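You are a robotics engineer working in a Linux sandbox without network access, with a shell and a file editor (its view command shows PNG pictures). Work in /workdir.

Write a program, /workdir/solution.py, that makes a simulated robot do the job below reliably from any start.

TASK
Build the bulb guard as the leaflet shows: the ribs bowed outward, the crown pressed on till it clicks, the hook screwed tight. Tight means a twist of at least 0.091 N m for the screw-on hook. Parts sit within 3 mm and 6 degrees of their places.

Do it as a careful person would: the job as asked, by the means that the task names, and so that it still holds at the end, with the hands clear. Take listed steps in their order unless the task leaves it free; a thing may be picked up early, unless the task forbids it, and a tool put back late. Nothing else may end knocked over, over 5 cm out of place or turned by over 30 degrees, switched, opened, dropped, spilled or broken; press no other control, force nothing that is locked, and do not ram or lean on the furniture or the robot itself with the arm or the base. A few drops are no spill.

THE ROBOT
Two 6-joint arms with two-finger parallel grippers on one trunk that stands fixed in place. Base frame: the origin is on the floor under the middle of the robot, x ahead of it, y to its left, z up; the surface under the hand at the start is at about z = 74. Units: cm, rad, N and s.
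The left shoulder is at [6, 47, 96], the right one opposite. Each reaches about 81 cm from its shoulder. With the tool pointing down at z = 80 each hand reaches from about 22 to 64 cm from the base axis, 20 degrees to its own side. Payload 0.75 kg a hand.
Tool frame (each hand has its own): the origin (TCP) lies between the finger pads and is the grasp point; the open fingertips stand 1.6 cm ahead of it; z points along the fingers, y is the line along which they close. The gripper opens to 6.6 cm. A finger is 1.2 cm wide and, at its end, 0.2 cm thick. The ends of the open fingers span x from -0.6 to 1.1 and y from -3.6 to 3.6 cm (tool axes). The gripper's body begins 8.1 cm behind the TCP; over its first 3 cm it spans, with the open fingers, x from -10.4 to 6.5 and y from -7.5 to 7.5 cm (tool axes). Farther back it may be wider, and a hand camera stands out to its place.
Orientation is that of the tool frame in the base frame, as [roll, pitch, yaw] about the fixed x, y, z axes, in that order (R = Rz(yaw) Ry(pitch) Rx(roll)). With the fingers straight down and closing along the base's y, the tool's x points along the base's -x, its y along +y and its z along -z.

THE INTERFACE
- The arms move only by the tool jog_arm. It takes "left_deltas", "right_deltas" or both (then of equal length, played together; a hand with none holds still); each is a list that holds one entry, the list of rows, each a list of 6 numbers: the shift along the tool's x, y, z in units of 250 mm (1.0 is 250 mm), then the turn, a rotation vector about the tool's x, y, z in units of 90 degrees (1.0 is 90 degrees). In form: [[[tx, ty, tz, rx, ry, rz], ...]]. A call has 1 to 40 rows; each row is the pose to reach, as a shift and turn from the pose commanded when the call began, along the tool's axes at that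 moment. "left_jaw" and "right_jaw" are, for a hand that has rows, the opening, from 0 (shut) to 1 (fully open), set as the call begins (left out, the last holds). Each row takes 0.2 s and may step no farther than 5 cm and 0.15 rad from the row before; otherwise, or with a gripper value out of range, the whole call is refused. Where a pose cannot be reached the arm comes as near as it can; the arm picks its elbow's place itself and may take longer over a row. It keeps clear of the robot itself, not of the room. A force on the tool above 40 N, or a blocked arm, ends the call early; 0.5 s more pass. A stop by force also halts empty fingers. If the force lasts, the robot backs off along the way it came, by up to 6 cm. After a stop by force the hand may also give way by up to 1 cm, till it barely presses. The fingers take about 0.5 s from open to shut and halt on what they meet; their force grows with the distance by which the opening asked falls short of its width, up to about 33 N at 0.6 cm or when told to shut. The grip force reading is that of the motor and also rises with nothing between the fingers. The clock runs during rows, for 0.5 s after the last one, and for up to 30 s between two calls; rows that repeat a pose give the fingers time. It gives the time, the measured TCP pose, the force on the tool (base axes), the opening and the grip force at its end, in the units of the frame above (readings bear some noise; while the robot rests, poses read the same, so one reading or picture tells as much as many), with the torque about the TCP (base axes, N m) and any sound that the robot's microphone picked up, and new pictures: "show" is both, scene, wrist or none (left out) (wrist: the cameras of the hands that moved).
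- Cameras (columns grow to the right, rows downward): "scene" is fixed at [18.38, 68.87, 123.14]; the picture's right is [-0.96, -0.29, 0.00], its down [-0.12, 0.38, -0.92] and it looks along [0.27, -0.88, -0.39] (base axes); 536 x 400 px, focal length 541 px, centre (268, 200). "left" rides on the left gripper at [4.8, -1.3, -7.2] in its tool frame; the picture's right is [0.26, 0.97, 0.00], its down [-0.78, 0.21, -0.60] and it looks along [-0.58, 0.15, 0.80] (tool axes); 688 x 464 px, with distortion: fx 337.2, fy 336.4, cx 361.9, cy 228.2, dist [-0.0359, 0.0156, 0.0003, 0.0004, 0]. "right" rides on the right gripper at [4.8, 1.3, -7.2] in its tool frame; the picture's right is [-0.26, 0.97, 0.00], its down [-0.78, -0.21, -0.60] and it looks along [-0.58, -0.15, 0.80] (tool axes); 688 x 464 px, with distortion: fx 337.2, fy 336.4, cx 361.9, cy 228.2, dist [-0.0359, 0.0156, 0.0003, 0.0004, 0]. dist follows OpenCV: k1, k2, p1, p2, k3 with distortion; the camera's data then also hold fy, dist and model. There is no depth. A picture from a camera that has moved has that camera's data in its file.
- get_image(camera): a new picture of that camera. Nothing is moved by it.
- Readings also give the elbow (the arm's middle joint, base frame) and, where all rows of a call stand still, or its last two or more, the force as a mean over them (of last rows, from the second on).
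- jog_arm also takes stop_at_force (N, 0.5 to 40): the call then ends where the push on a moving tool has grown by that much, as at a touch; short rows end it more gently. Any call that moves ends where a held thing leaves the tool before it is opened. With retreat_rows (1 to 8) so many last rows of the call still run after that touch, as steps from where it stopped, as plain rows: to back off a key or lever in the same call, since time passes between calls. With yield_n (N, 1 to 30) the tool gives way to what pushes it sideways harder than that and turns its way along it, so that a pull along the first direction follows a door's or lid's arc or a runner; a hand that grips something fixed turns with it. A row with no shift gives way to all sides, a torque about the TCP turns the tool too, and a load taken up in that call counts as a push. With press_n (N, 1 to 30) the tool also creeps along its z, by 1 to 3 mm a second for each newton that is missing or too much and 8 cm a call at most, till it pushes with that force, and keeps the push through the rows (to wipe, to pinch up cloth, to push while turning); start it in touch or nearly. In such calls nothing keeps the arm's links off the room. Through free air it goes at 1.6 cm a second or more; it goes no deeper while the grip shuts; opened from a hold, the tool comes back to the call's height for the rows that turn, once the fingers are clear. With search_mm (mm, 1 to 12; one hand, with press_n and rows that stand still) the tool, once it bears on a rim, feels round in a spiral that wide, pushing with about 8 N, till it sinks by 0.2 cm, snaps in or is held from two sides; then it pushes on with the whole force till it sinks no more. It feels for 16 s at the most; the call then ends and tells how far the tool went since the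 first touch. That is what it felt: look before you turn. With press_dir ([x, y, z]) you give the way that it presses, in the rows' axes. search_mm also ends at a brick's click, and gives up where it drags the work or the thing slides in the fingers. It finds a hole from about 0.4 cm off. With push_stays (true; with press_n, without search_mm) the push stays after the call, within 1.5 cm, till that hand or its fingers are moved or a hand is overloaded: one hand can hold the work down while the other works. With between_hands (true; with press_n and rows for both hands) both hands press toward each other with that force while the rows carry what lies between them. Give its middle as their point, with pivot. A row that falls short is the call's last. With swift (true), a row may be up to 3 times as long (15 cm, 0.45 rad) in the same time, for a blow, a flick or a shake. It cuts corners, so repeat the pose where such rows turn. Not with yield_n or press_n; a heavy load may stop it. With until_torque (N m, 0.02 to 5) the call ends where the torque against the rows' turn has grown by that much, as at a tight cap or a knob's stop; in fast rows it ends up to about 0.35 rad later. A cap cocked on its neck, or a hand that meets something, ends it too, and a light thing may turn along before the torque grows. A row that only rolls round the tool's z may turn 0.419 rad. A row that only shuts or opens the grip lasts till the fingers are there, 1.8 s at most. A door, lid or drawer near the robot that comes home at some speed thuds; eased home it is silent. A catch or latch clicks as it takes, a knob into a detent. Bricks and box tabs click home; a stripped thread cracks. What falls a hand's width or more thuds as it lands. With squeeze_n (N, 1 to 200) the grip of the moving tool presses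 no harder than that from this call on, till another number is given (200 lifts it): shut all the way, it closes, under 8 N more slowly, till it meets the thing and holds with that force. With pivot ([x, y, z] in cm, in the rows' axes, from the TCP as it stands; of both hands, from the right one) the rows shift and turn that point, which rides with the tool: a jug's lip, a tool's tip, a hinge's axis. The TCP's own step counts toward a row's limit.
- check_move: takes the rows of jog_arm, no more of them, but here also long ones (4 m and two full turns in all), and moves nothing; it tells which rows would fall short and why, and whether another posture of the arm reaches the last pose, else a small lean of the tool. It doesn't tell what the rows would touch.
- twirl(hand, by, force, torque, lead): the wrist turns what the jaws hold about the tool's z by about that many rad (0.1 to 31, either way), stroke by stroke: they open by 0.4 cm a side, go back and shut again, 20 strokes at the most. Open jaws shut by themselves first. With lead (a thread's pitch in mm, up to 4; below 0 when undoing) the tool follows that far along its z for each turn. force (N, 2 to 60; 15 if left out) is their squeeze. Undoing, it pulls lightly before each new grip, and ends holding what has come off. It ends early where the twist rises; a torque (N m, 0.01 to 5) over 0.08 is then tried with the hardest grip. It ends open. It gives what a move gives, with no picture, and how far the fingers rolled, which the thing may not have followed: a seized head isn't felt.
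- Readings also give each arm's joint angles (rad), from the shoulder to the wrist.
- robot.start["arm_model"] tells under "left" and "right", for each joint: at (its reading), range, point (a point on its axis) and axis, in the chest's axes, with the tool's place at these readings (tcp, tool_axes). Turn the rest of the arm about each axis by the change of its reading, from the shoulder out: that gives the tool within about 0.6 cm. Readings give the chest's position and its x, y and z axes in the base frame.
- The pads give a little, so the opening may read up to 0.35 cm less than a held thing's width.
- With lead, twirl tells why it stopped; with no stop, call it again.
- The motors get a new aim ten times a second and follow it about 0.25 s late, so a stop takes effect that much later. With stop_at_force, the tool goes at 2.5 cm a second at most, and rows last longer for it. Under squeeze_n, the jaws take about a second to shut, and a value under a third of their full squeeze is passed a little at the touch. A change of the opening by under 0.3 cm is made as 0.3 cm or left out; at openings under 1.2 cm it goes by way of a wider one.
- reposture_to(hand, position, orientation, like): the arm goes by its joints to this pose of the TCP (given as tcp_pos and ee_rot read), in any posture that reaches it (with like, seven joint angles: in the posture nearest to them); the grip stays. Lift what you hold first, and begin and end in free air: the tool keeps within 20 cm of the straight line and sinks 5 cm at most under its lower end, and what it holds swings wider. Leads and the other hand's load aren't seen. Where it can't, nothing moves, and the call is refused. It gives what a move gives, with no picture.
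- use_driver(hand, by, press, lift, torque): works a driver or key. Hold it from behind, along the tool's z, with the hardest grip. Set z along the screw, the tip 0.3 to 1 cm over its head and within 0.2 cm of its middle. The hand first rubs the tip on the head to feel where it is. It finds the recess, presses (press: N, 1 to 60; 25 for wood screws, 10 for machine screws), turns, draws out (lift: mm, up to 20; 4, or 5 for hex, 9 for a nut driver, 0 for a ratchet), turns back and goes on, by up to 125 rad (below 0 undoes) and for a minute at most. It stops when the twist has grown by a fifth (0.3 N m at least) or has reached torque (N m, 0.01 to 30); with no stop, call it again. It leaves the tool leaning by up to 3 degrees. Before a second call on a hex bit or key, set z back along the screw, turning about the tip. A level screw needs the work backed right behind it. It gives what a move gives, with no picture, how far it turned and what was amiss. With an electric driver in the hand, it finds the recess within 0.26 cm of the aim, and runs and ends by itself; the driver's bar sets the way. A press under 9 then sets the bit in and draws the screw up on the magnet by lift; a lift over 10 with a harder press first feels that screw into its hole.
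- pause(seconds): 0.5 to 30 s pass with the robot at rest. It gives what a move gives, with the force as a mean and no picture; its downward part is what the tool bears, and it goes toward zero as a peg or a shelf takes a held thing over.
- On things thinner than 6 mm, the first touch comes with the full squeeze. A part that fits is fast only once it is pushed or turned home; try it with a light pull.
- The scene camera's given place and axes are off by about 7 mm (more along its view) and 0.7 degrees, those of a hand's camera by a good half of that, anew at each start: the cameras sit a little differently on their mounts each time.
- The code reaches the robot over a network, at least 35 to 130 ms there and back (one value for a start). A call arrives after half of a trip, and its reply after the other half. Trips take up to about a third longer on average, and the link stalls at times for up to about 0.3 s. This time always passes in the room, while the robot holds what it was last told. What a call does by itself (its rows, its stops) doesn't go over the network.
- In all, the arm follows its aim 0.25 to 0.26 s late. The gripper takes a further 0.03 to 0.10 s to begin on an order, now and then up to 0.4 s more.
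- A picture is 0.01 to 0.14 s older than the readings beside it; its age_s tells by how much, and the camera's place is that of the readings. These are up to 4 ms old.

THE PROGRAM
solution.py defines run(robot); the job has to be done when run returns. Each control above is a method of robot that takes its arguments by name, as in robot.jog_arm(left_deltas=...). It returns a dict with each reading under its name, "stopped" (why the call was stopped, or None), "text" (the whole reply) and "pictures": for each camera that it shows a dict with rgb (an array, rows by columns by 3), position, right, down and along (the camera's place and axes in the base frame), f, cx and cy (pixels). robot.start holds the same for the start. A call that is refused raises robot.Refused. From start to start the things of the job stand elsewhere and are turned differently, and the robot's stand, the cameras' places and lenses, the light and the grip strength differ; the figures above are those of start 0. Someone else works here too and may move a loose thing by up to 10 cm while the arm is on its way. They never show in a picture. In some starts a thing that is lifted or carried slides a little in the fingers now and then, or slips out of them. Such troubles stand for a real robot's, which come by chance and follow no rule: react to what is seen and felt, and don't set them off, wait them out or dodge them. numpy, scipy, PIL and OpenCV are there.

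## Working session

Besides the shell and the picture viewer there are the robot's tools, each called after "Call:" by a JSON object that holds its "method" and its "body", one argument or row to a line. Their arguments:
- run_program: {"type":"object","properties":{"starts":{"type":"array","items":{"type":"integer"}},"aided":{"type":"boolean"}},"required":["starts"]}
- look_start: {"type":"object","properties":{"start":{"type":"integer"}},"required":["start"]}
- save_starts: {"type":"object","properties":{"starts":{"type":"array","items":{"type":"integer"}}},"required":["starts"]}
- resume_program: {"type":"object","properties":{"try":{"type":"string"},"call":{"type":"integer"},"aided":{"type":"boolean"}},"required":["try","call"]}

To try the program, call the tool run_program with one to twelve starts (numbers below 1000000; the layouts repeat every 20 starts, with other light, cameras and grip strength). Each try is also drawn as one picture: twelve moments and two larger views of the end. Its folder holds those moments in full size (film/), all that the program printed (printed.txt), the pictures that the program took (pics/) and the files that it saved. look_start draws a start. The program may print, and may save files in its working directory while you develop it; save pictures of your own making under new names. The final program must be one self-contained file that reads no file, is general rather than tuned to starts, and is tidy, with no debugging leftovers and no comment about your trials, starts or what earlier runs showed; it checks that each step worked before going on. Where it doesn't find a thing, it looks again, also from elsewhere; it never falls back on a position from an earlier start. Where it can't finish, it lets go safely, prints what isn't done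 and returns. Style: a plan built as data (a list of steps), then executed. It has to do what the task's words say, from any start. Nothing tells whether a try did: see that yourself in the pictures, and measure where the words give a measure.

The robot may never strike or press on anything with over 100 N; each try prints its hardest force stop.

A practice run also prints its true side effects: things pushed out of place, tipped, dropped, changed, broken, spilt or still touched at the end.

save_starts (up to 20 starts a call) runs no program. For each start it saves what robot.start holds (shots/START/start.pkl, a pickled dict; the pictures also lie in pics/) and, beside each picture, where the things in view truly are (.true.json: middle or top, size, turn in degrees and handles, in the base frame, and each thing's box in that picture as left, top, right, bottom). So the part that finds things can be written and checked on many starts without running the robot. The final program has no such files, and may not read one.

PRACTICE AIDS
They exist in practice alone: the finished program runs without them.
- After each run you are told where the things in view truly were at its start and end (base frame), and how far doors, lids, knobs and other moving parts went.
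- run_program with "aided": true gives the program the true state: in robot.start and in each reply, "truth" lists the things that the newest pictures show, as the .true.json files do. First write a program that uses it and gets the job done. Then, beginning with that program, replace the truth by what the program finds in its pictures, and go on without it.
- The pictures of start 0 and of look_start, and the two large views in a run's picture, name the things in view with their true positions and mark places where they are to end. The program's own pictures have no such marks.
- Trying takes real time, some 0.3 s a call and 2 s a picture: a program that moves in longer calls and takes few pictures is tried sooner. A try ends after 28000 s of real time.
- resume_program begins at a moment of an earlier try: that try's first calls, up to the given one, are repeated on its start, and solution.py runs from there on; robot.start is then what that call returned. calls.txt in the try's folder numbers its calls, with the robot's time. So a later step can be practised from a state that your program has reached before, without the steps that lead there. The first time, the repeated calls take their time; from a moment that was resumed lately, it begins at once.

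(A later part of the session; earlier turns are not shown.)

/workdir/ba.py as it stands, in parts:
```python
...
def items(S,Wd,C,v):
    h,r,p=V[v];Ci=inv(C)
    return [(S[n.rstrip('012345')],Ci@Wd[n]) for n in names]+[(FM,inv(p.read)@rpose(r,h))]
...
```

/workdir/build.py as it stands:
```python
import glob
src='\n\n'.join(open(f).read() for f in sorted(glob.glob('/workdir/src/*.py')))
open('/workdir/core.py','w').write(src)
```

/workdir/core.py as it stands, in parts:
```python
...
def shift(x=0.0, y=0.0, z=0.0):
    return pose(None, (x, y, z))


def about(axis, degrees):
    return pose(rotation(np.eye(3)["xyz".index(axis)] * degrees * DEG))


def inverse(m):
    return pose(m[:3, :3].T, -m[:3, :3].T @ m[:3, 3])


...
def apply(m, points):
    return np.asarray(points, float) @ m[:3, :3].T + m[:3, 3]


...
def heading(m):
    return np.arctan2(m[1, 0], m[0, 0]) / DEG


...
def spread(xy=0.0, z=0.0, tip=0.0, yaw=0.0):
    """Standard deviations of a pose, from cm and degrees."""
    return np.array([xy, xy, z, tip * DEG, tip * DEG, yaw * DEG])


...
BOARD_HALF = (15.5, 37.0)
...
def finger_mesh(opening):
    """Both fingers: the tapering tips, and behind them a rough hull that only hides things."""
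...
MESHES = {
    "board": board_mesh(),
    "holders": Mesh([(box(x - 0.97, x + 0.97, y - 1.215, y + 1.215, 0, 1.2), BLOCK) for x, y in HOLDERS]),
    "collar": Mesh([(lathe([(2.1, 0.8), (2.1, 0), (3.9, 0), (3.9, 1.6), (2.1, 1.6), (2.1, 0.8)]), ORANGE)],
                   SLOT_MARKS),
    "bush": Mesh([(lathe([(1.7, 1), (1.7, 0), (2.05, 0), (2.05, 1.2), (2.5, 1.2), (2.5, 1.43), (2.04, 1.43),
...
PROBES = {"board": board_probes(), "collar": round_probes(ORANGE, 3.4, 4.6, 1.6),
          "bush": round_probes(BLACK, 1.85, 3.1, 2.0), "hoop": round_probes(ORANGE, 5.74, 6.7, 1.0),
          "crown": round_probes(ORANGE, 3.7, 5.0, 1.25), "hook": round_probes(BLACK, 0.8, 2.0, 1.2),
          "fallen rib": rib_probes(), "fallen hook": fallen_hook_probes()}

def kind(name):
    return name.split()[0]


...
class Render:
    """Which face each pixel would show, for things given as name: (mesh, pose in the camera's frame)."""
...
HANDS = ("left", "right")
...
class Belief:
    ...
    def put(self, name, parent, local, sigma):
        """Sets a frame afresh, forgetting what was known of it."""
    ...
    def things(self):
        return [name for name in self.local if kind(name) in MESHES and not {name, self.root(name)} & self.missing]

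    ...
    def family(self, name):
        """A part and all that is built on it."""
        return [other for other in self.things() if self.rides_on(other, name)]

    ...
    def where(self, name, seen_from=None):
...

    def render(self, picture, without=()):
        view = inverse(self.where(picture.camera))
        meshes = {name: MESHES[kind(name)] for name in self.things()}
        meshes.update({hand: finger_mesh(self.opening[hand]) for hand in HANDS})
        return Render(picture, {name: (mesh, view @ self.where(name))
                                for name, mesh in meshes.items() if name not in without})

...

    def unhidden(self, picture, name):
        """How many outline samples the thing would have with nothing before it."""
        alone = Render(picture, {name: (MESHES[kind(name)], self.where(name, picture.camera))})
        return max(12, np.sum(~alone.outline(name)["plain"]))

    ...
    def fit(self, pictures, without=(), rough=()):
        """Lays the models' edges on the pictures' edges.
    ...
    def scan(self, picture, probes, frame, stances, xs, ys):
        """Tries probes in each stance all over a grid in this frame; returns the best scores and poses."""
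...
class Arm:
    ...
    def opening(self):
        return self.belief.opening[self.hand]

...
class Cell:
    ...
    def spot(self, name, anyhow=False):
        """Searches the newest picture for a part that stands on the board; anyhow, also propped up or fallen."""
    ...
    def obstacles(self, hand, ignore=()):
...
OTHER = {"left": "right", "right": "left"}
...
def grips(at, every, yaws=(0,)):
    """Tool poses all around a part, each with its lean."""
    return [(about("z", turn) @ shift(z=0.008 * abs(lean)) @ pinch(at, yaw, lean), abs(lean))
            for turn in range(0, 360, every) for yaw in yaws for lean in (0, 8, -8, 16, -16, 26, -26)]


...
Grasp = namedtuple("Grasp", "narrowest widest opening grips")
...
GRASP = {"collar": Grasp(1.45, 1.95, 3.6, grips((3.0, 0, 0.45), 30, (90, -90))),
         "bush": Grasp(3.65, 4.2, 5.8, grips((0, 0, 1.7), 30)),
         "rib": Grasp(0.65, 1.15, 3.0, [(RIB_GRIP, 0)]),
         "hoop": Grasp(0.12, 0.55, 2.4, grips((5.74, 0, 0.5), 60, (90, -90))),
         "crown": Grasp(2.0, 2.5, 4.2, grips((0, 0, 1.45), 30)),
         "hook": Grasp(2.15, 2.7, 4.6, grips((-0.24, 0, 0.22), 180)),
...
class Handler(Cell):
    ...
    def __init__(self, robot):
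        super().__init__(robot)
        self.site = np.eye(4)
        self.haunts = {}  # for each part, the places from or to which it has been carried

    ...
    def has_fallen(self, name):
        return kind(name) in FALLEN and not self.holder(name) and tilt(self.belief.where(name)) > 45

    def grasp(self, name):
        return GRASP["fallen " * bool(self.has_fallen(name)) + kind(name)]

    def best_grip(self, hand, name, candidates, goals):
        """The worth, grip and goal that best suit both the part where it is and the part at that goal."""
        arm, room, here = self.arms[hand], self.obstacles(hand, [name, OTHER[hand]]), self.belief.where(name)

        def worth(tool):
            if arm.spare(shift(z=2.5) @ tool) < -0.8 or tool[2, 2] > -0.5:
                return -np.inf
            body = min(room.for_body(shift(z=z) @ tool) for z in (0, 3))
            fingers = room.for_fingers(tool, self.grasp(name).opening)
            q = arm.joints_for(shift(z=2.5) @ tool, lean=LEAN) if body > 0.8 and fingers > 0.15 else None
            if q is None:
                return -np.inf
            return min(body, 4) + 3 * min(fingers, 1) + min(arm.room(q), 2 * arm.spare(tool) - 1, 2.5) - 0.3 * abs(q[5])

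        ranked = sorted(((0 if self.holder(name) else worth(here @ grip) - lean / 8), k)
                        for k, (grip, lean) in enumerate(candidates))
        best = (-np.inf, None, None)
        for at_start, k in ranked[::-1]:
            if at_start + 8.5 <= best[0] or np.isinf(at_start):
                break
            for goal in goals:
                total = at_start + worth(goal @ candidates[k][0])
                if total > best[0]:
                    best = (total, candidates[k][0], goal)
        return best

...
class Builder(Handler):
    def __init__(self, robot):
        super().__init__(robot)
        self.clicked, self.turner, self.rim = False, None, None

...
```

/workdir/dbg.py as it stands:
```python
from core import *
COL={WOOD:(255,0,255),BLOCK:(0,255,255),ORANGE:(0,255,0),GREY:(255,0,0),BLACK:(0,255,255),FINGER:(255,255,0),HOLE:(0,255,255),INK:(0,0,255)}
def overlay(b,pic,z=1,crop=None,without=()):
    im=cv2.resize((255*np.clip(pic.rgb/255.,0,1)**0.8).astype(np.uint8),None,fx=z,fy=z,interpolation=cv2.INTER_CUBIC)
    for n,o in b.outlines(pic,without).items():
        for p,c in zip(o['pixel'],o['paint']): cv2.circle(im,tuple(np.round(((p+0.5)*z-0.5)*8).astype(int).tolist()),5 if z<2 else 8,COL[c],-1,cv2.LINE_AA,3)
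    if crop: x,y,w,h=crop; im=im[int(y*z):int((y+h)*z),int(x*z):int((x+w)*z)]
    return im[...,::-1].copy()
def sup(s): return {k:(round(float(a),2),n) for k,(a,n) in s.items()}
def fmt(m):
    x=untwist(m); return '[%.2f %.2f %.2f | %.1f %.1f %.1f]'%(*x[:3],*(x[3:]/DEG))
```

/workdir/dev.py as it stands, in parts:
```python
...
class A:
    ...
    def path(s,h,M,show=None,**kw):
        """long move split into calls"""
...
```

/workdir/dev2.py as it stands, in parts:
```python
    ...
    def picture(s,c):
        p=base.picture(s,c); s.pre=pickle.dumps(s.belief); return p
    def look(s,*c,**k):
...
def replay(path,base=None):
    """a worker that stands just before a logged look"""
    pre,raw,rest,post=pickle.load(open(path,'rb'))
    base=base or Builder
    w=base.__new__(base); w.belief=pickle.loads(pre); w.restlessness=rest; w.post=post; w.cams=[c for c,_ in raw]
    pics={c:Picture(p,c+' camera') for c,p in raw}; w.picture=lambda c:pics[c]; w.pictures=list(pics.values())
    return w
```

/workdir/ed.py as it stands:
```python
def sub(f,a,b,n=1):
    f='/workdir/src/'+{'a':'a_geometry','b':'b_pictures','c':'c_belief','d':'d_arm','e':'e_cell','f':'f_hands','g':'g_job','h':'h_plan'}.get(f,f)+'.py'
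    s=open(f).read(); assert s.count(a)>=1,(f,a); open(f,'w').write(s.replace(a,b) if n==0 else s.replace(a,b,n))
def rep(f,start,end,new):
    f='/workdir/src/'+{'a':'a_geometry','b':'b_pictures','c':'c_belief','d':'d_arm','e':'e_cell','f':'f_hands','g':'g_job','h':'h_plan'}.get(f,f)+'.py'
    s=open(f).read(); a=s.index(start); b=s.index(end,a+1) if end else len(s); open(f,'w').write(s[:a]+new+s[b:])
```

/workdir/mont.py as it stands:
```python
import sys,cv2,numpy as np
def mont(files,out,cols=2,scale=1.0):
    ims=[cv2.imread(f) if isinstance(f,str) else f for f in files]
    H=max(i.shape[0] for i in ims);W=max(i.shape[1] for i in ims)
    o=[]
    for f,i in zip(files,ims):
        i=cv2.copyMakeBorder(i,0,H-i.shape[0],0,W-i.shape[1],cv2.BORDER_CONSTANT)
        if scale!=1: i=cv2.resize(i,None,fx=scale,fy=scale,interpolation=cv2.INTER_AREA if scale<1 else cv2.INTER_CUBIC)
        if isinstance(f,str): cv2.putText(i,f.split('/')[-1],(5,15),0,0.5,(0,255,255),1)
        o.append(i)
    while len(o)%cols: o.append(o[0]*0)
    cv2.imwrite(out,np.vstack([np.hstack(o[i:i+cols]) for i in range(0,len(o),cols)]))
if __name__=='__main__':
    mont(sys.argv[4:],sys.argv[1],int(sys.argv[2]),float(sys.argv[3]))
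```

```bash
cd /workdir; for s in 40 41 50; do echo == $s; grep -c 'sink rib' runs/046_start$s/debug.txt; grep -v 'sink rib' runs/046_start$s/debug.txt | cut -c1-230; done
```

```text
== 40
21
trace collar None False 0.7 [0. 0. 0. 0. 0. 0.] call 21
found collar board [ 8.56 -3.84  0.  ] 0.0 view 0
sink bush left 0 aim [-0.05  0.08] landed [-0.01 -0.01  0.01] seen [-0.01 -0.1   0.04] tilt [0.77 0.69 0.05] mouth 0 call 87
trace rib 4 None True 1.0 [ 0.    0.01 -0.    0.98 -0.06  0.31] call 445
trace rib 2 None True 1.0 [ 0.    0.   -0.    0.24 -0.75  0.09] call 460
sink crown right 0 aim [-0.08 -0.11] landed [0.06 0.25 0.14] seen [0.04 0.13 0.14] tilt [-0.23 -0.19  0.55] mouth [-0.02  0.02] call 506
crown press 5  [-0.01  0.14  0.24]
crown press 10 snap [ 0.13  0.57 -0.01]
trace collar None False 0.73 [0. 0. 0. 0. 0. 0.] call 514
trace rib 3 None False 0.7 [0. 0. 0. 0. 0. 0.] call 514
trace rib 5 None False 0.7 [0. 0. 0. 0. 0. 0.] call 514
trace rib 6 None False 0.7 [0. 0. 0. 0. 0. 0.] call 514
found hook board [ -7.02 -12.52   0.  ] 0.0 view 0
hook yaw 88.77
trace collar None False 0.76 [0. 0. 0. 0. 0. 0.] call 536
trace rib 1 None False 0.7 [0. 0. 0. 0. 0. 0.] call 536
trace rib 2 None False 0.7 [0. 0. 0. 0. 0. 0.] call 536
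trace rib 1 None False 0.7 [0. 0. 0. 0. 0. 0.] call 548
trace rib 1 None False 0.7 [0. 0. 0. 0. 0. 0.] call 556
trace rib 1 None False 0.7 [0. 0. 0. 0. 0. 0.] call 562
sink hook right 0 aim [0.08 0.05] landed [-0.04 -0.01 -0.16] seen [-0.01 -0.01 -0.06] tilt [ 0.01 -0.28  0.38] mouth 0 call 562
trace rib 1 None False 0.7 [0. 0. 0. 0. 0. 0.] call 566
rolled [-0.08 -0.08 -0.23] 1.45 snap
pull 1 0.71 3.09 3.11
trace collar None False 0.79 [0. 0. 0. 0. 0. 0.] call 587
trace rib 5 None True 0.93 [ 0.    0.    0.    0.14  4.62 -0.08] call 587
trace rib 6 None False 0.7 [0. 0. 0. 0. 0. 0.] call 587
trace collar None False 0.79 [0. 0. 0. 0. 0. 0.] call 595
trace rib 4 None True 0.71 [ 0.   -0.   -0.    1.    2.68 -0.32] call 595
trace rib 5 None False 0.7 [0. 0. 0. 0. 0. 0.] call 595
trace rib 5 None False 0.7 [0. 0. 0. 0. 0. 0.] call 602
trace rib 4 None False 0.7 [0. 0. 0. 0. 0. 0.] call 608
trace rib 5 None False 0.7 [0. 0. 0. 0. 0. 0.] call 608
trace rib 5 None False 0.7 [0. 0. 0. 0. 0. 0.] call 616
trace rib 5 None False 0.7 [0. 0. 0. 0. 0. 0.] call 623
trace rib 5 None False 0.7 [0. 0. 0. 0. 0. 0.] call 631
trace rib 5 None False 0.7 [0. 0. 0. 0. 0. 0.] call 637
trace rib 5 None False 0.7 [0. 0. 0. 0. 0. 0.] call 645
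trace rib 5 None False 0.7 [0. 0. 0. 0. 0. 0.] call 651
trace rib 5 None False 0.7 [0. 0. 0. 0. 0. 0.] call 660
strokes 10 2.48
trace rib 5 None True 0.97 [-0.01  0.   -0.01 -1.36 -1.58  0.4 ] call 678
inspect {'board': 1.0, 'holders': 0.92, 'rib 1': 0.83, 'rib 2': 0.91, 'rib 3': 1.0, 'rib 4': 1.0, 'rib 5': 0.97, 'rib 6': 0.87, 'collar': 0.93, 'crown': 0.97, 'hoop': 0.96, 'bush': 0.91, 'hook': 0.99, 'left': 0.99} 2.42
== 41
14
sink bush left 0 aim [-0.08  0.04] landed [ 0.02 -0.04  0.94] seen [ 0.09 -0.04  0.91] tilt [ 0.02  0.18 -0.05] mouth 0 call 78
sink bush left 1 aim [-0.11  0.06] landed [-0.1   0.05  0.06] seen [ 0.07 -0.06  0.08] tilt [0.2  0.82 0.1 ] mouth 0 call 88
trace rib 1 None True 0.96 [ 0.01 -0.03 -0.02  0.48 -0.   -1.39] call 171
trace hook None False 0.7 [0. 0. 0. 0. 0. 0.] call 278
trace rib 6 None True 0.94 [-0.    0.01  0.    0.07 -2.64  0.39] call 414
sink crown right 0 aim [-0.16 -0.14] landed [-0.11 -0.02  0.95] seen [-0.12 -0.08  1.01] tilt [-0.31  0.16  0.15] mouth [-0.11 -0.07] call 453
sink crown right 1 aim [-0.17 -0.11] landed [-0.15 -0.02  0.88] seen [-0.15 -0.01  0.79] tilt [-0.15  0.07  0.27] mouth [-0.12 -0.06] call 458
sink crown right 2 aim [-0.14 -0.15] landed [-0.02  0.06  0.16] seen [ 0.02 -0.05  0.1 ] tilt [-0.71  0.48  0.56] mouth [-0.08 -0.04] call 465
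crown press 5  [0.04 0.01 0.05]
crown press 10 snap [ 0.25  0.25 -0.  ]
trace collar None False 0.7 [0. 0. 0. 0. 0. 0.] call 473
trace rib 3 None False 0.7 [0. 0. 0. 0. 0. 0.] call 473
trace rib 5 None False 0.7 [0. 0. 0. 0. 0. 0.] call 473
found hook board [ -7.02 -12.52   0.  ] 0.0 view 0
hook yaw 88.42
trace collar None False 0.7 [0. 0. 0. 0. 0. 0.] call 526
trace rib 1 None False 0.7 [0. 0. 0. 0. 0. 0.] call 526
trace rib 2 None False 0.7 [0. 0. 0. 0. 0. 0.] call 526
trace rib 4 None False 0.7 [0. 0. 0. 0. 0. 0.] call 526
trace rib 4 None False 0.7 [0. 0. 0. 0. 0. 0.] call 530
trace collar None True 0.77 [ 0.   -0.    0.   -0.03  0.02  0.02] call 538
trace rib 1 None False 0.7 [0. 0. 0. 0. 0. 0.] call 538
trace rib 1 None False 0.7 [0. 0. 0. 0. 0. 0.] call 545
trace rib 1 None False 0.7 [0. 0. 0. 0. 0. 0.] call 551
sink hook right 0 aim [-0.08 -0.05] landed [-0.05 -0.02  0.14] seen [-0.09 -0.01  0.13] tilt [0.2  0.39 0.21] mouth 0 call 551
trace rib 1 None False 0.7 [0. 0. 0. 0. 0. 0.] call 555
rolled [-0.   -0.04 -0.26] 1.61 snap
pull 1 0.51 3.07 3.07
trace rib 1 None False 0.7 [0. 0. 0. 0. 0. 0.] call 568
trace collar None False 0.73 [0. 0. 0. 0. 0. 0.] call 575
trace rib 4 None False 0.7 [0. 0. 0. 0. 0. 0.] call 575
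trace rib 5 None False 0.7 [0. 0. 0. 0. 0. 0.] call 575
trace rib 6 None False 0.7 [0. 0. 0. 0. 0. 0.] call 575
trace collar None False 0.78 [0. 0. 0. 0. 0. 0.] call 584
trace rib 3 None False 0.7 [0. 0. 0. 0. 0. 0.] call 584
trace rib 4 None False 0.7 [0. 0. 0. 0. 0. 0.] call 584
trace rib 5 None False 0.7 [0. 0. 0. 0. 0. 0.] call 584
trace rib 6 None False 0.7 [0. 0. 0. 0. 0. 0.] call 584
trace collar None False 0.78 [0. 0. 0. 0. 0. 0.] call 591
trace rib 3 None False 0.7 [0. 0. 0. 0. 0. 0.] call 591
trace rib 4 None False 0.7 [0. 0. 0. 0. 0. 0.] call 591
trace rib 5 None False 0.7 [0. 0. 0. 0. 0. 0.] call 591
trace rib 6 None False 0.7 [0. 0. 0. 0. 0. 0.] call 591
trace collar None False 0.76 [0. 0. 0. 0. 0. 0.] call 600
trace rib 4 None False 0.7 [0. 0. 0. 0. 0. 0.] call 600
trace rib 5 None False 0.7 [0. 0. 0. 0. 0. 0.] call 600
trace rib 6 None False 0.7 [0. 0. 0. 0. 0. 0.] call 600
trace collar None False 0.75 [0. 0. 0. 0. 0. 0.] call 608
trace rib 3 None False 0.7 [0. 0. 0. 0. 0. 0.] call 608
trace rib 4 None False 0.7 [0. 0. 0. 0. 0. 0.] call 608
trace rib 5 None False 0.7 [0. 0. 0. 0. 0. 0.] call 608
trace rib 6 None False 0.7 [0. 0. 0. 0. 0. 0.] call 608
trace collar None False 0.76 [0. 0. 0. 0. 0. 0.] call 616
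trace rib 3 None False 0.7 [0. 0. 0. 0. 0. 0.] call 616
trace rib 4 None False 0.7 [0. 0. 0. 0. 0. 0.] call 616
trace rib 5 None False 0.7 [0. 0. 0. 0. 0. 0.] call 616
trace rib 6 None False 0.7 [0. 0. 0. 0. 0. 0.] call 616
trace collar None False 0.76 [0. 0. 0. 0. 0. 0.] call 623
trace rib 3 None False 0.7 [0. 0. 0. 0. 0. 0.] call 623
trace rib 4 None False 0.7 [0. 0. 0. 0. 0. 0.] call 623
trace rib 5 None False 0.7 [0. 0. 0. 0. 0. 0.] call 623
trace rib 6 None True 0.76 [-0.   -0.    0.    0.12  4.33 -0.23] call 623
trace rib 3 None False 0.7 [0. 0. 0. 0. 0. 0.] call 631
trace rib 4 None False 0.7 [0. 0. 0. 0. 0. 0.] call 631
trace rib 5 None False 0.7 [0. 0. 0. 0. 0. 0.] call 631
trace collar None False 0.76 [0. 0. 0. 0. 0. 0.] call 637
trace rib 3 None False 0.7 [0. 0. 0. 0. 0. 0.] call 637
trace rib 4 None False 0.7 [0. 0. 0. 0. 0. 0.] call 637
trace rib 5 None False 0.7 [0. 0. 0. 0. 0. 0.] call 637
trace collar None False 0.77 [0. 0. 0. 0. 0. 0.] call 645
trace rib 3 None False 0.7 [0. 0. 0. 0. 0. 0.] call 645
trace rib 4 None False 0.7 [0. 0. 0. 0. 0. 0.] call 645
trace rib 5 None False 0.7 [0. 0. 0. 0. 0. 0.] call 645
trace collar None False 0.76 [0. 0. 0. 0. 0. 0.] call 654
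trace rib 3 None False 0.7 [0. 0. 0. 0. 0. 0.] call 654
trace rib 4 None False 0.7 [0. 0. 0. 0. 0. 0.] call 654
trace rib 5 None False 0.7 [0. 0. 0. 0. 0. 0.] call 654
strokes 10 2.37
trace rib 6 None True 0.94 [-0.01 -0.    0.    0.9  -4.75 -0.04] call 673
inspect {'board': 1.0, 'holders': 0.81, 'rib 1': 0.9, 'rib 2': 0.96, 'rib 3': 0.94, 'rib 4': 1.0, 'rib 5': 0.88, 'rib 6': 0.94, 'collar': 0.93, 'crown': 0.99, 'hoop': 0.9, 'bush': 0.83, 'hook': 0.96, 'left': 0.99} 2.47
== 50
14
trace bush None True 0.84 [ 0.03  0.08  0.    0.    0.   -0.03] call 79
sink bush left 0 aim [ 0.05 -0.07] landed [-0.1   0.05  0.12] seen [-0.08  0.07  0.19] tilt [-0.35  0.17 -0.04] mouth 0 call 111
trace rib 3 left True 0.97 [-0.22 -0.18 -0.34 -0.83  1.08  0.53] call 227
trace rib 6 right True 0.91 [ 0.13  0.2  -0.37  0.95 -0.53  0.03] call 392
trace rib 2 None False 0.7 [0. 0. 0. 0. 0. 0.] call 402
trace crown right True 0.97 [ 0.03  0.02 -0.43  0.43 -0.86  0.6 ] call 497
found collar board [-11.63  -1.39   0.  ] 0.0 view 2
sink crown right 0 aim [-0.1  -0.02] landed [0.11 0.08 0.76] seen [0.09 0.05 0.58] tilt [-0.19  0.13  0.03] mouth [-0.01  0.03] call 530
crown press 5  [ 0.57  0.21 -0.03]
crown press 10  [ 0.96  0.42 -0.03]
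crown press 18  [1.77 0.84 0.25]
crown press 26  [ 3.    1.4  -0.23]
trace collar None False 0.7 [0. 0. 0. 0. 0. 0.] call 545
trace crown right True 0.98 [-0.39 -0.2   0.33 -5.39 10.42 -1.07] call 545
trace rib 2 None True 0.86 [-0.    0.   -0.    0.12 -0.02 -0.04] call 545
trace collar None False 0.7 [0. 0. 0. 0. 0. 0.] call 549
trace collar None True 0.77 [-1.73 -0.8   0.    0.    0.    2.62] call 558
trace collar None True 0.77 [ 0.02 -0.02  0.    0.    0.    0.08] call 562
trace rib 1 None True 0.85 [ 0.    0.    0.01 -0.98 -2.81  0.38] call 562
trace collar None True 0.83 [ 0.01 -0.02  0.    0.    0.   -0.01] call 569
sink crown right 0 aim [0.07 0.12] landed [0.17 0.17 0.81] seen [0.17 0.22 0.99] tilt [-0.11  0.76 -0.13] mouth [0.19 0.11] call 569
trace collar None True 0.8 [ 0.01 -0.01  0.    0.    0.   -0.  ] call 580
sink crown right 1 aim [0.11 0.07] landed [0.1  0.05 0.16] seen [0.09 0.07 0.2 ] tilt [-0.32  0.27  0.34] mouth [0.2 0.1] call 580
crown press 5  [0.33 0.19 0.12]
crown press 10 snap [0.61 0.34 0.02]
trace collar None False 0.73 [0. 0. 0. 0. 0. 0.] call 588
trace rib 1 None False 0.7 [0. 0. 0. 0. 0. 0.] call 588
trace rib 5 None False 0.7 [0. 0. 0. 0. 0. 0.] call 588
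trace collar None False 0.7 [0. 0. 0. 0. 0. 0.] call 594
trace rib 4 None True 0.71 [ 0.   -0.   -0.    0.09 -1.98  0.01] call 594
found hook board [ -0.21 -11.55   0.  ] 0.0 view 0
hook yaw 117.82
trace collar None False 0.7 [0. 0. 0. 0. 0. 0.] call 628
trace rib 4 None False 0.7 [0. 0. 0. 0. 0. 0.] call 628
found hook board [  0.16 -12.38   0.  ] 0.0 view 0
hook yaw 89.42
trace hook right True 0.9 [ 0.03 -0.04  0.05  0.26  1.21 16.55] call 646
trace collar None False 0.7 [0. 0. 0. 0. 0. 0.] call 663
trace rib 1 None False 0.7 [0. 0. 0. 0. 0. 0.] call 663
trace rib 4 None False 0.7 [0. 0. 0. 0. 0. 0.] call 663
found hook board [  0.34 -12.16   0.  ] 0.0 view 0
hook yaw -148.52
trace collar None False 0.7 [0. 0. 0. 0. 0. 0.] call 696
trace rib 4 None False 0.7 [0. 0. 0. 0. 0. 0.] call 696
found hook board [  0.04 -12.38   0.  ] 0.0 view 0
hook yaw 120.96
trace collar None False 0.7 [0. 0. 0. 0. 0. 0.] call 730
trace rib 4 None False 0.7 [0. 0. 0. 0. 0. 0.] call 730
found hook board [  0.29 -12.17   0.  ] 0.0 view 0
hook yaw -151.5
trace collar None False 0.7 [0. 0. 0. 0. 0. 0.] call 763
trace rib 4 None False 0.7 [0. 0. 0. 0. 0. 0.] call 763
found hook board [  0.1  -12.38   0.  ] 0.0 view 0
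hook yaw 119.29
```

View /workdir/runs/046_start50/film.png

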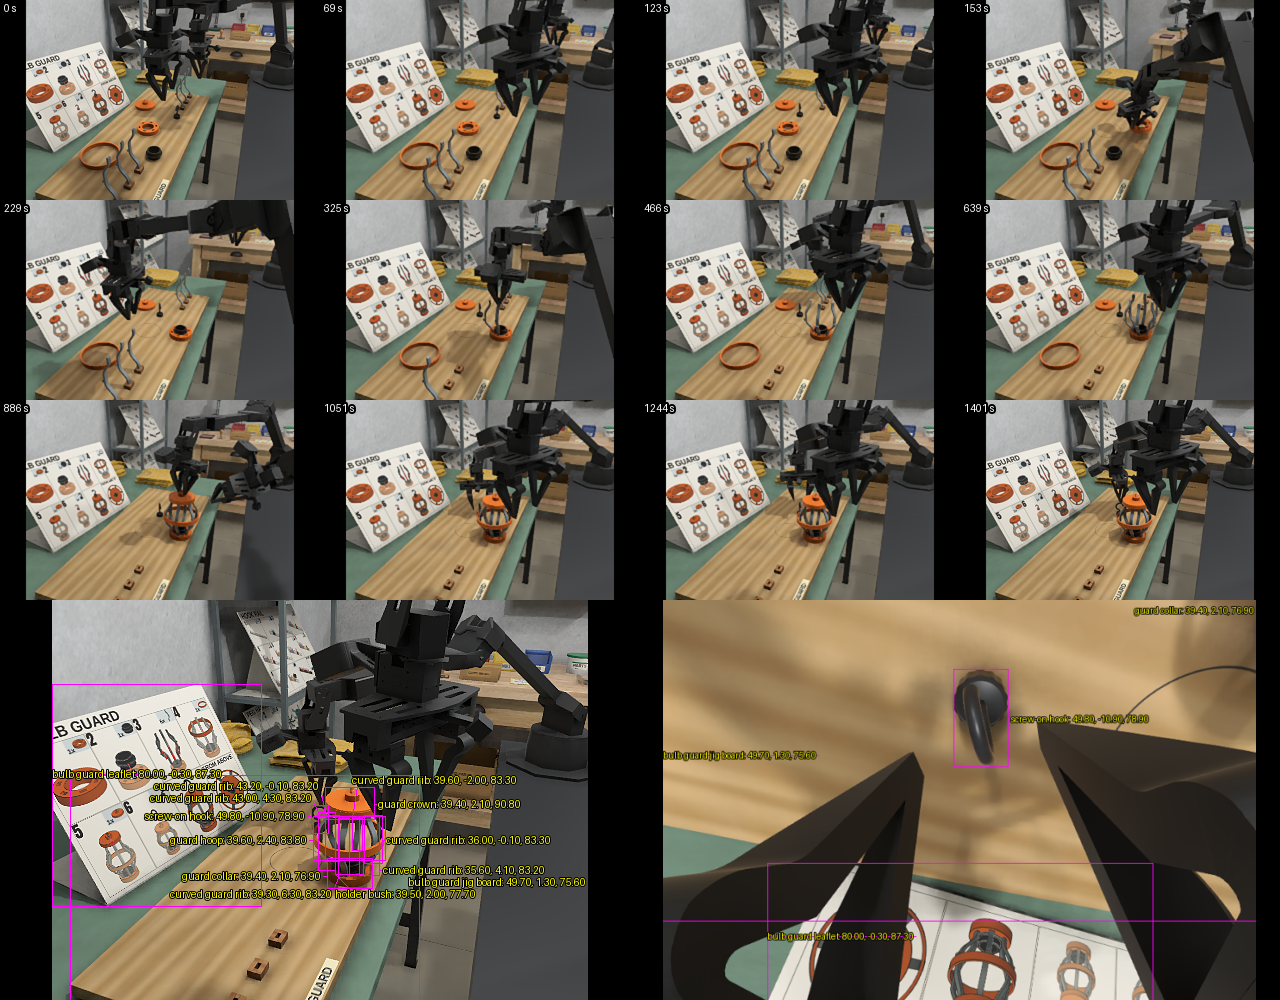

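```bash
cd /workdir; ls runs/046_start50/ | grep -E 'o04(9|8)|o05[0-2]' | tr '\n' ' '; grep -E '^(49[0-9]|50[0-9]|51[0-9]) ' runs/046_start50/looks.txt | cut -c1-250;  grep -E '^(514|536|587|595) ' runs/046_start40/looks.txt | cut -c1-250; python3 mont.py my/a.png 2 0.62 runs/046_start40/o0514_r.jpg runs/046_start40/o0595_r.jpg runs/046_start41/o0526_l.jpg runs/046_start50/o0497_?.jpg
```

```text
o0483_l.jpg o0483_r.jpg o0487_l.jpg o0487_r.jpg o0497_l.jpg o0497_r.jpg o0500_r.jpg o0503_l.jpg o0509_r.jpg o0517_l.jpg o0517_r.jpg o0523_l.jpg o0523_r.jpg 497 ('right', 'left') board:85/472 rib3:36/165 rib5:49/92 crown:97/178 hoop:66/369 hook:98/137 right:95/166 holders:94/77 rib1:35/116 rib2:55/109 rib6:52/95 collar:11/87 bush:11/132 left:98/187 rib4:0/108
500 ('right',) board:100/165 crown:96/194 hook:100/118 right:100/145
503 ('left',) board:77/361 holders:99/143 crown:93/43 hook:100/48 left:98/180
509 ('right',) board:100/144 rib5:100/14 crown:98/183 hoop:78/45 hook:100/95 right:99/144
517 ('right', 'left') board:98/402 rib1:96/46 rib5:95/63 crown:95/257 hoop:97/219 hook:99/116 right:100/144 holders:95/79 rib2:100/6 rib3:97/61 rib4:93/60 rib6:100/67 collar:67/6 bush:38/8 left:97/184
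514 ('right',) board:100/286 holders:100/12 rib2:0/3 rib3:38/21 rib4:0/11 rib5:42/26 rib6:6/16 crown:99/136 hoop:95/104 right:99/157
536 ('right',) board:100/145 rib1:18/22 rib2:53/30 rib3:0/7 rib4:63/41 rib5:50/2 crown:100/90 hoop:86/97 hook:100/120 right:100/110
587 ('right',) board:99/194 holders:100/21 rib4:73/52 rib5:93/14 rib6:39/38 collar:33/9 crown:99/120 hoop:62/94 hook:93/144 right:100/132
595 ('right',) board:79/131 rib1:0/6 rib4:71/17 rib5:41/17 rib6:0/9 crown:97/131 hoop:74/116 hook:95/147 right:98/122 collar:0/1[ WARN:0@0.045] global loadsave.cpp:275 findDecoder imread_('runs/046_start41/o0526_l.jpg'): can't open/read file: check file path/integrity
Traceback (most recent call last):
  File "/workdir/mont.py", line 14, in <module>
    mont(sys.argv[4:],sys.argv[1],int(sys.argv[2]),float(sys.argv[3]))
    ~~~~^^^^^^^^^^^^^^^^^^^^^^^^^^^^^^^^^^^^^^^^^^^^^^^^^^^^^^^^^^^^^^
  File "/workdir/mont.py", line 4, in mont
    H=max(i.shape[0] for i in ims);W=max(i.shape[1] for i in ims)
  File "/workdir/mont.py", line 4, in <genexpr>
    H=max(i.shape[0] for i in ims);W=max(i.shape[1] for i in ims)
          ^^^^^^^
AttributeError: 'NoneType' object has no attribute 'shape'
```

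View /workdir/my/a.png

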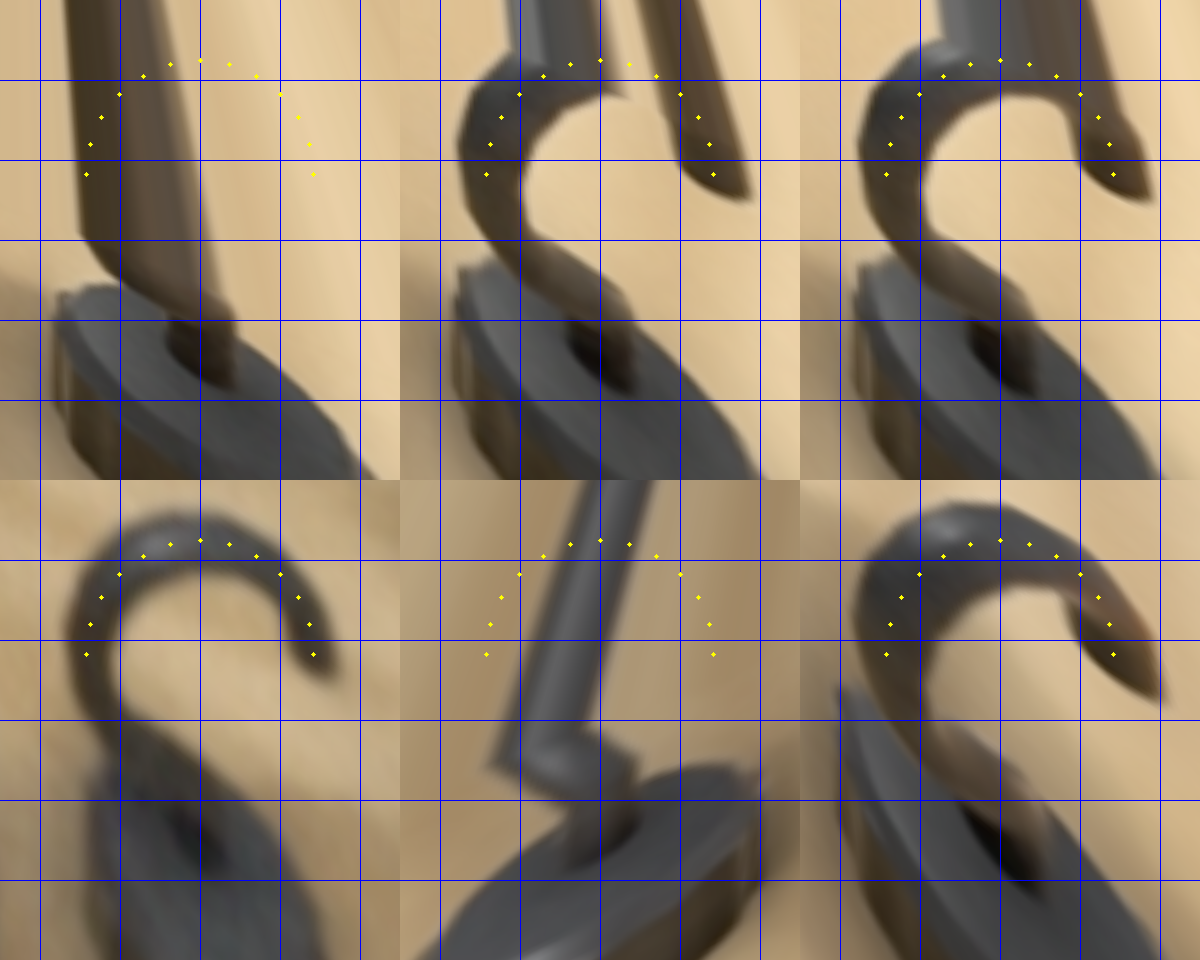

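```bash
cd /workdir; python3 mont.py my/a.png 2 0.62 runs/046_start40/o0514_r.jpg runs/046_start40/o0595_r.jpg runs/046_start50/o0497_?.jpg runs/046_start50/o0487_l.jpg runs/046_start50/o0503_l.jpg
```

```text
(no output)
```

View /workdir/my/a.png

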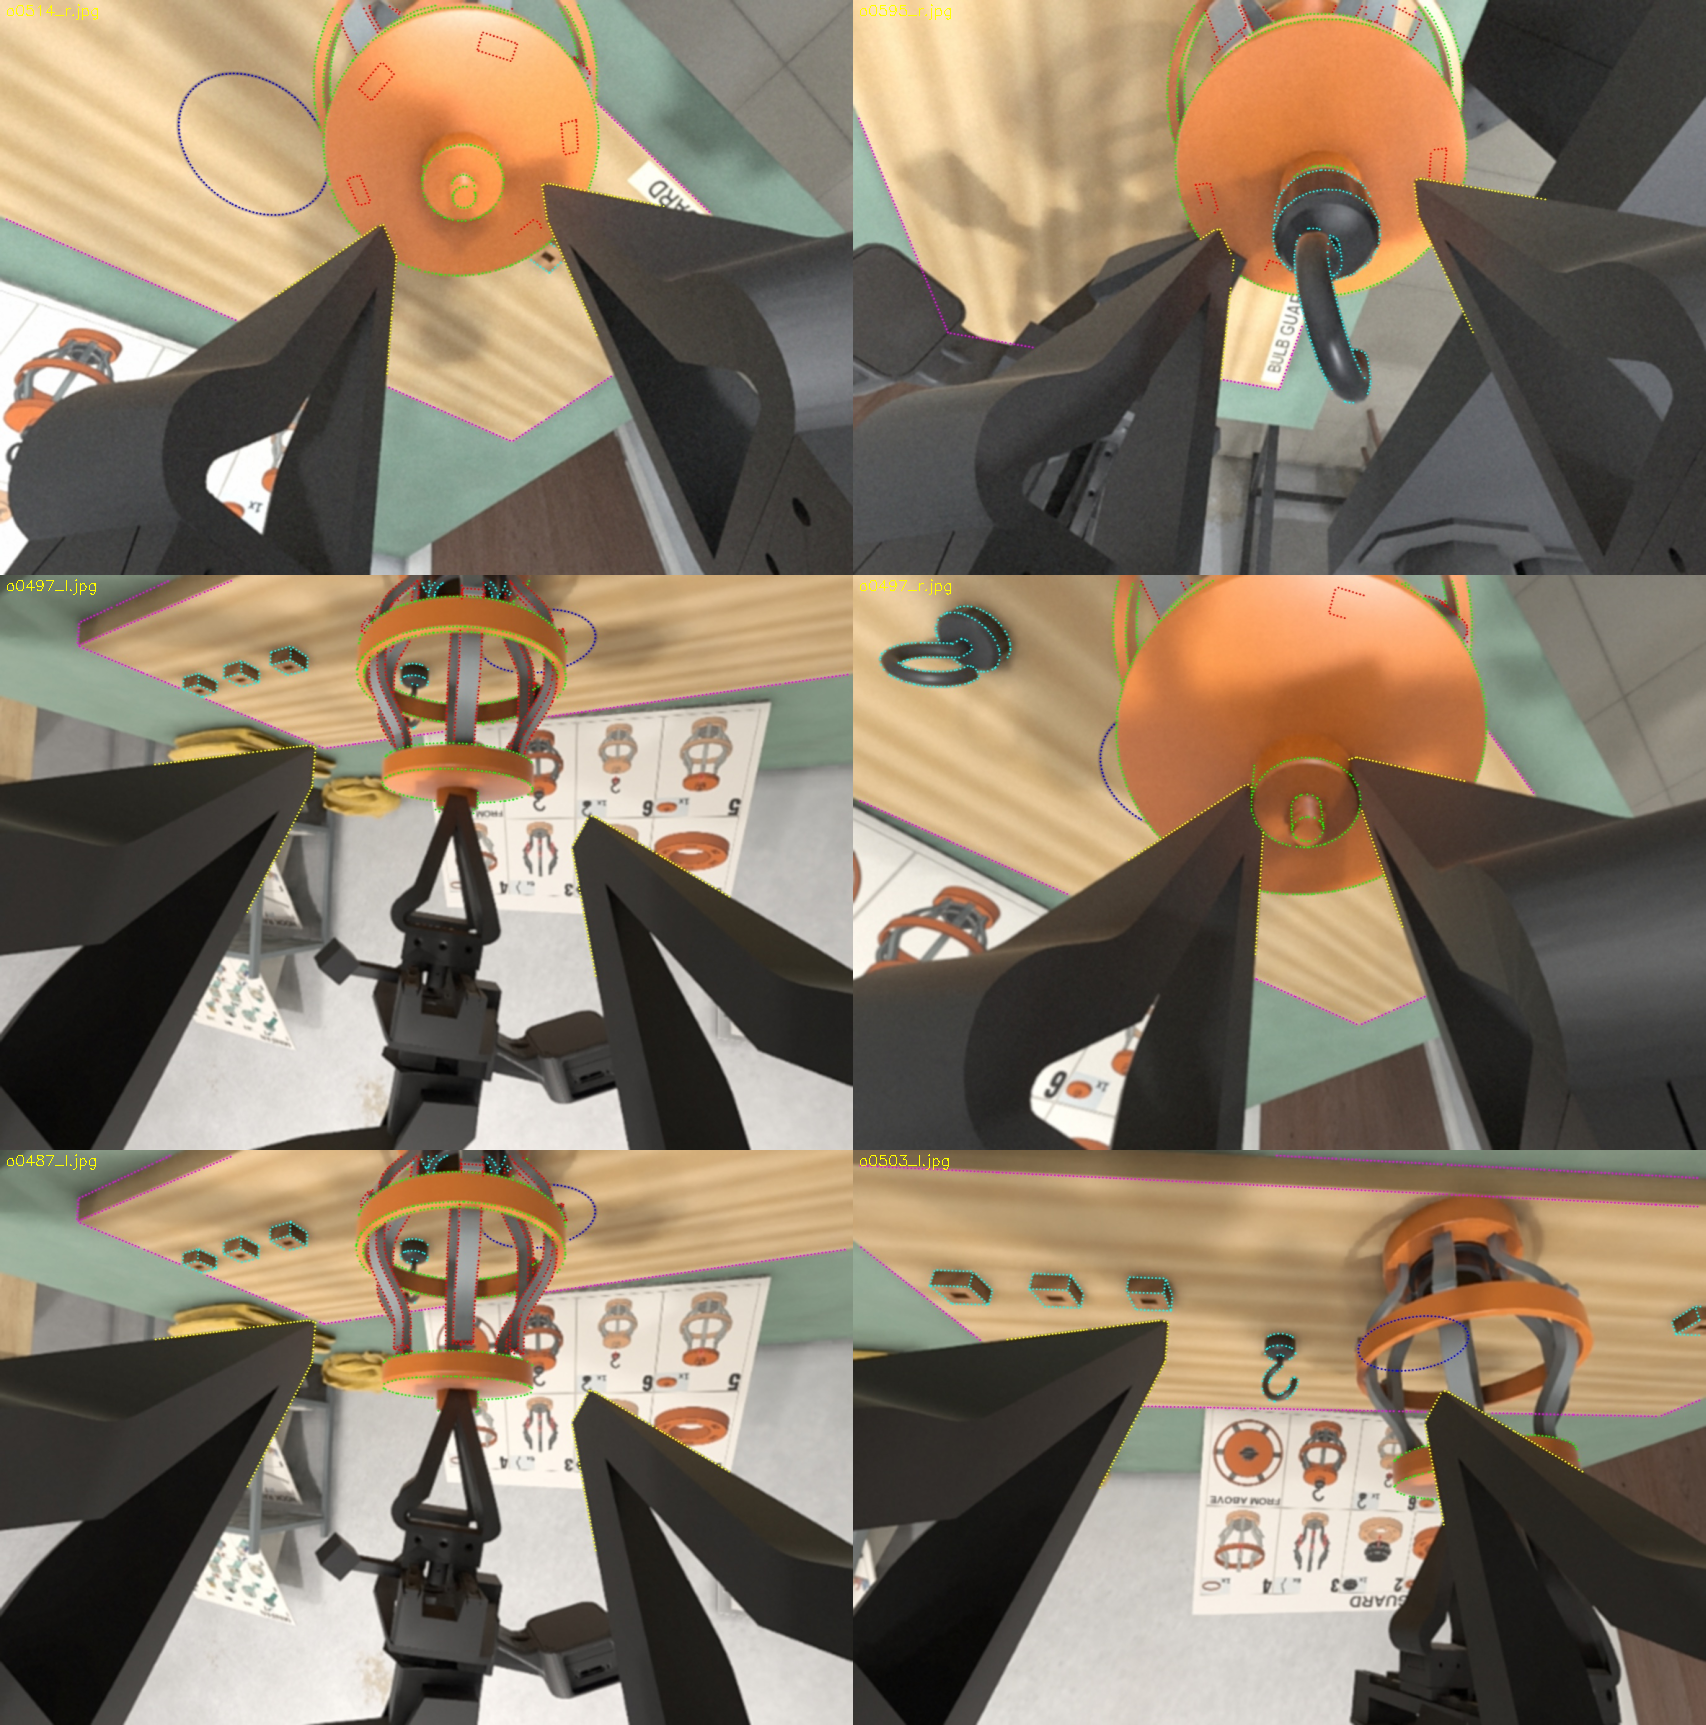

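```bash
cd /workdir; cat > /tmp/e4.py <<'EOF'
import sys; sys.path.insert(0,'/workdir')
from ed import *
rep('c','    def render(self','    def unhidden','''    def render(self, picture):
        view = inverse(self.where(picture.camera))
        meshes = {name: MESHES[kind(name)] for name in self.things()}
        meshes.update({hand: finger_mesh(self.opening[hand]) for hand in HANDS})
        return Render(picture, {name: (mesh, view @ self.where(name)) for name, mesh in meshes.items()})

    def outlines(self, picture, without=()):
        """What the picture should show of its own fingers and of all things but these."""
        render, found = self.render(picture), {}
        for name in render.things:
            if name in without or (name in HANDS and name != kind(picture.camera)):
                continue
            outline = render.outline(name)
            if kind(name) == "rib" and "crown" in render.things:
                x, y, z = apply(self.where(name, "crown"), outline["point"]).T
                outline = {key: value[(np.abs(z - 0.6) > 0.7) | (np.hypot(x, y) > 4.3)] for key, value in outline.items()}
            if len(outline["point"]) >= 6:
                found[name] = outline
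        return found

''')
sub('f','''         "fallen rib"''','''         "guard": Grasp(2.0, 2.5, 4.2, grips((0, 0, 14.5), 30)),
         "fallen rib"''')
sub('f','''        return GRASP["fallen " * bool(self.has_fallen(name)) + kind(name)]''','''        if name == "collar" and self.clicked:
            return GRASP["guard"]
        return GRASP["fallen " + kind(name) if self.has_fallen(name) else kind(name)]''')
sub('f','''        self.site = np.eye(4)
''','''        self.site, self.clicked = np.eye(4), False
''')
sub('g','self.clicked, self.turner, self.rim = False, None, None','self.turner, self.rim = None, None')
sub('f','''self.obstacles(hand, [name, OTHER[hand]]), self.belief.where(name)''','''self.obstacles(hand, [*self.belief.family(name), OTHER[hand]]), self.belief.where(name)''')
EOF
python3 /tmp/e4.py; python3 build.py; cat > t16.py <<'EOF'
from dev2 import *
import time
w=replay('runs/046_start50/l0503.pkl'); w.belief=w.post
b=w.belief; grid = [np.arange(-half - 2, half + 2, 0.4) for half in BOARD_HALF]
raised=shift(z=b.where('hoop','collar')[2,3])
for sc,pl in b.scan(w.pictures[0],PROBES['hoop'],'board',[raised],*grid): print(sc,fmt(pl))
print(fmt(b.local['collar']))
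t=time.time(); print(w.spot('collar',True),time.time()-t,fmt(b.local['collar']))
b.put('collar','board',shift(-11.6,-1.4)@about('z',heading(b.local['collar'])),spread(0.5,yaw=15)); print(sup(b.fit(w.pictures,rough=[(b.family('collar'),10)])), b.unhidden(w.pictures[0],'collar'))
for f in ('046_start50/l0497','046_start40/l0514','046_start40/l0595'):
    w=replay('runs/%s.pkl'%f); w.arms={}; w.n=0; print(w.look(*w.cams)); print(sup(w.seen))
EOF
python3 t16.py
```

```text
0.70106536 [-11.50 -1.40 7.02 | 0.0 0.0 0.0]
0.45481086 [8.50 -10.60 7.02 | 0.0 0.0 0.0]
0.3209648 [16.90 -10.60 7.02 | 0.0 0.0 0.0]
[-11.64 -1.34 0.00 | -0.0 -0.0 -29.7]
True 9.79722809791565 [-11.63 -1.39 0.00 | 0.0 -0.0 -149.6]
{'board': (0.92, 277), 'holders': (0.99, 139), 'rib 1': (0.97, 68), 'rib 2': (0.98, 43), 'rib 4': (0.97, 39), 'rib 5': (0.97, 77), 'rib 6': (1.0, 32), 'collar': (0.93, 91), 'crown': (0.93, 43), 'hoop': (0.93, 189), 'bush': (0.89, 27), 'hook': (1.0, 48), 'left': (0.98, 178)} 209
trace crown right True 0.97 [ 0.03  0.02 -0.42  0.43 -0.83  0.47] call 0
{'board': np.True_, 'rib 3': np.True_, 'rib 5': np.True_, 'crown': np.True_, 'hoop': np.True_, 'hook': np.True_, 'right': np.True_, 'holders': np.True_, 'rib 1': np.True_, 'rib 2': np.True_, 'rib 6': np.True_, 'bush': np.True_, 'left': np.True_}
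{'board': (0.97, 396), 'rib 3': (0.9, 58), 'rib 5': (0.98, 41), 'crown': (0.97, 177), 'hoop': (0.95, 239), 'hook': (0.99, 137), 'right': (1.0, 134), 'holders': (0.94, 78), 'rib 1': (0.91, 46), 'rib 2': (0.94, 63), 'rib 6': (0.84, 57), 'collar': (0.67, 9), 'bush': (0.75, 12), 'left': (0.98, 187)}
{'board': np.True_, 'holders': np.True_, 'rib 5': np.True_, 'crown': np.True_, 'hoop': np.True_, 'right': np.True_}
{'board': (1.0, 287), 'holders': (1.0, 12), 'rib 3': (1.0, 8), 'rib 5': (0.92, 12), 'crown': (0.99, 146), 'hoop': (0.99, 97), 'right': (0.99, 157)}
{'board': np.True_, 'rib 4': np.True_, 'rib 5': np.False_, 'crown': np.True_, 'hoop': np.True_, 'hook': np.True_, 'right': np.True_}
{'board': (0.77, 125), 'rib 4': (0.94, 17), 'rib 5': (0.44, 16), 'crown': (0.97, 137), 'hoop': (0.76, 115), 'hook': (0.95, 147), 'right': (0.99, 122)}
```

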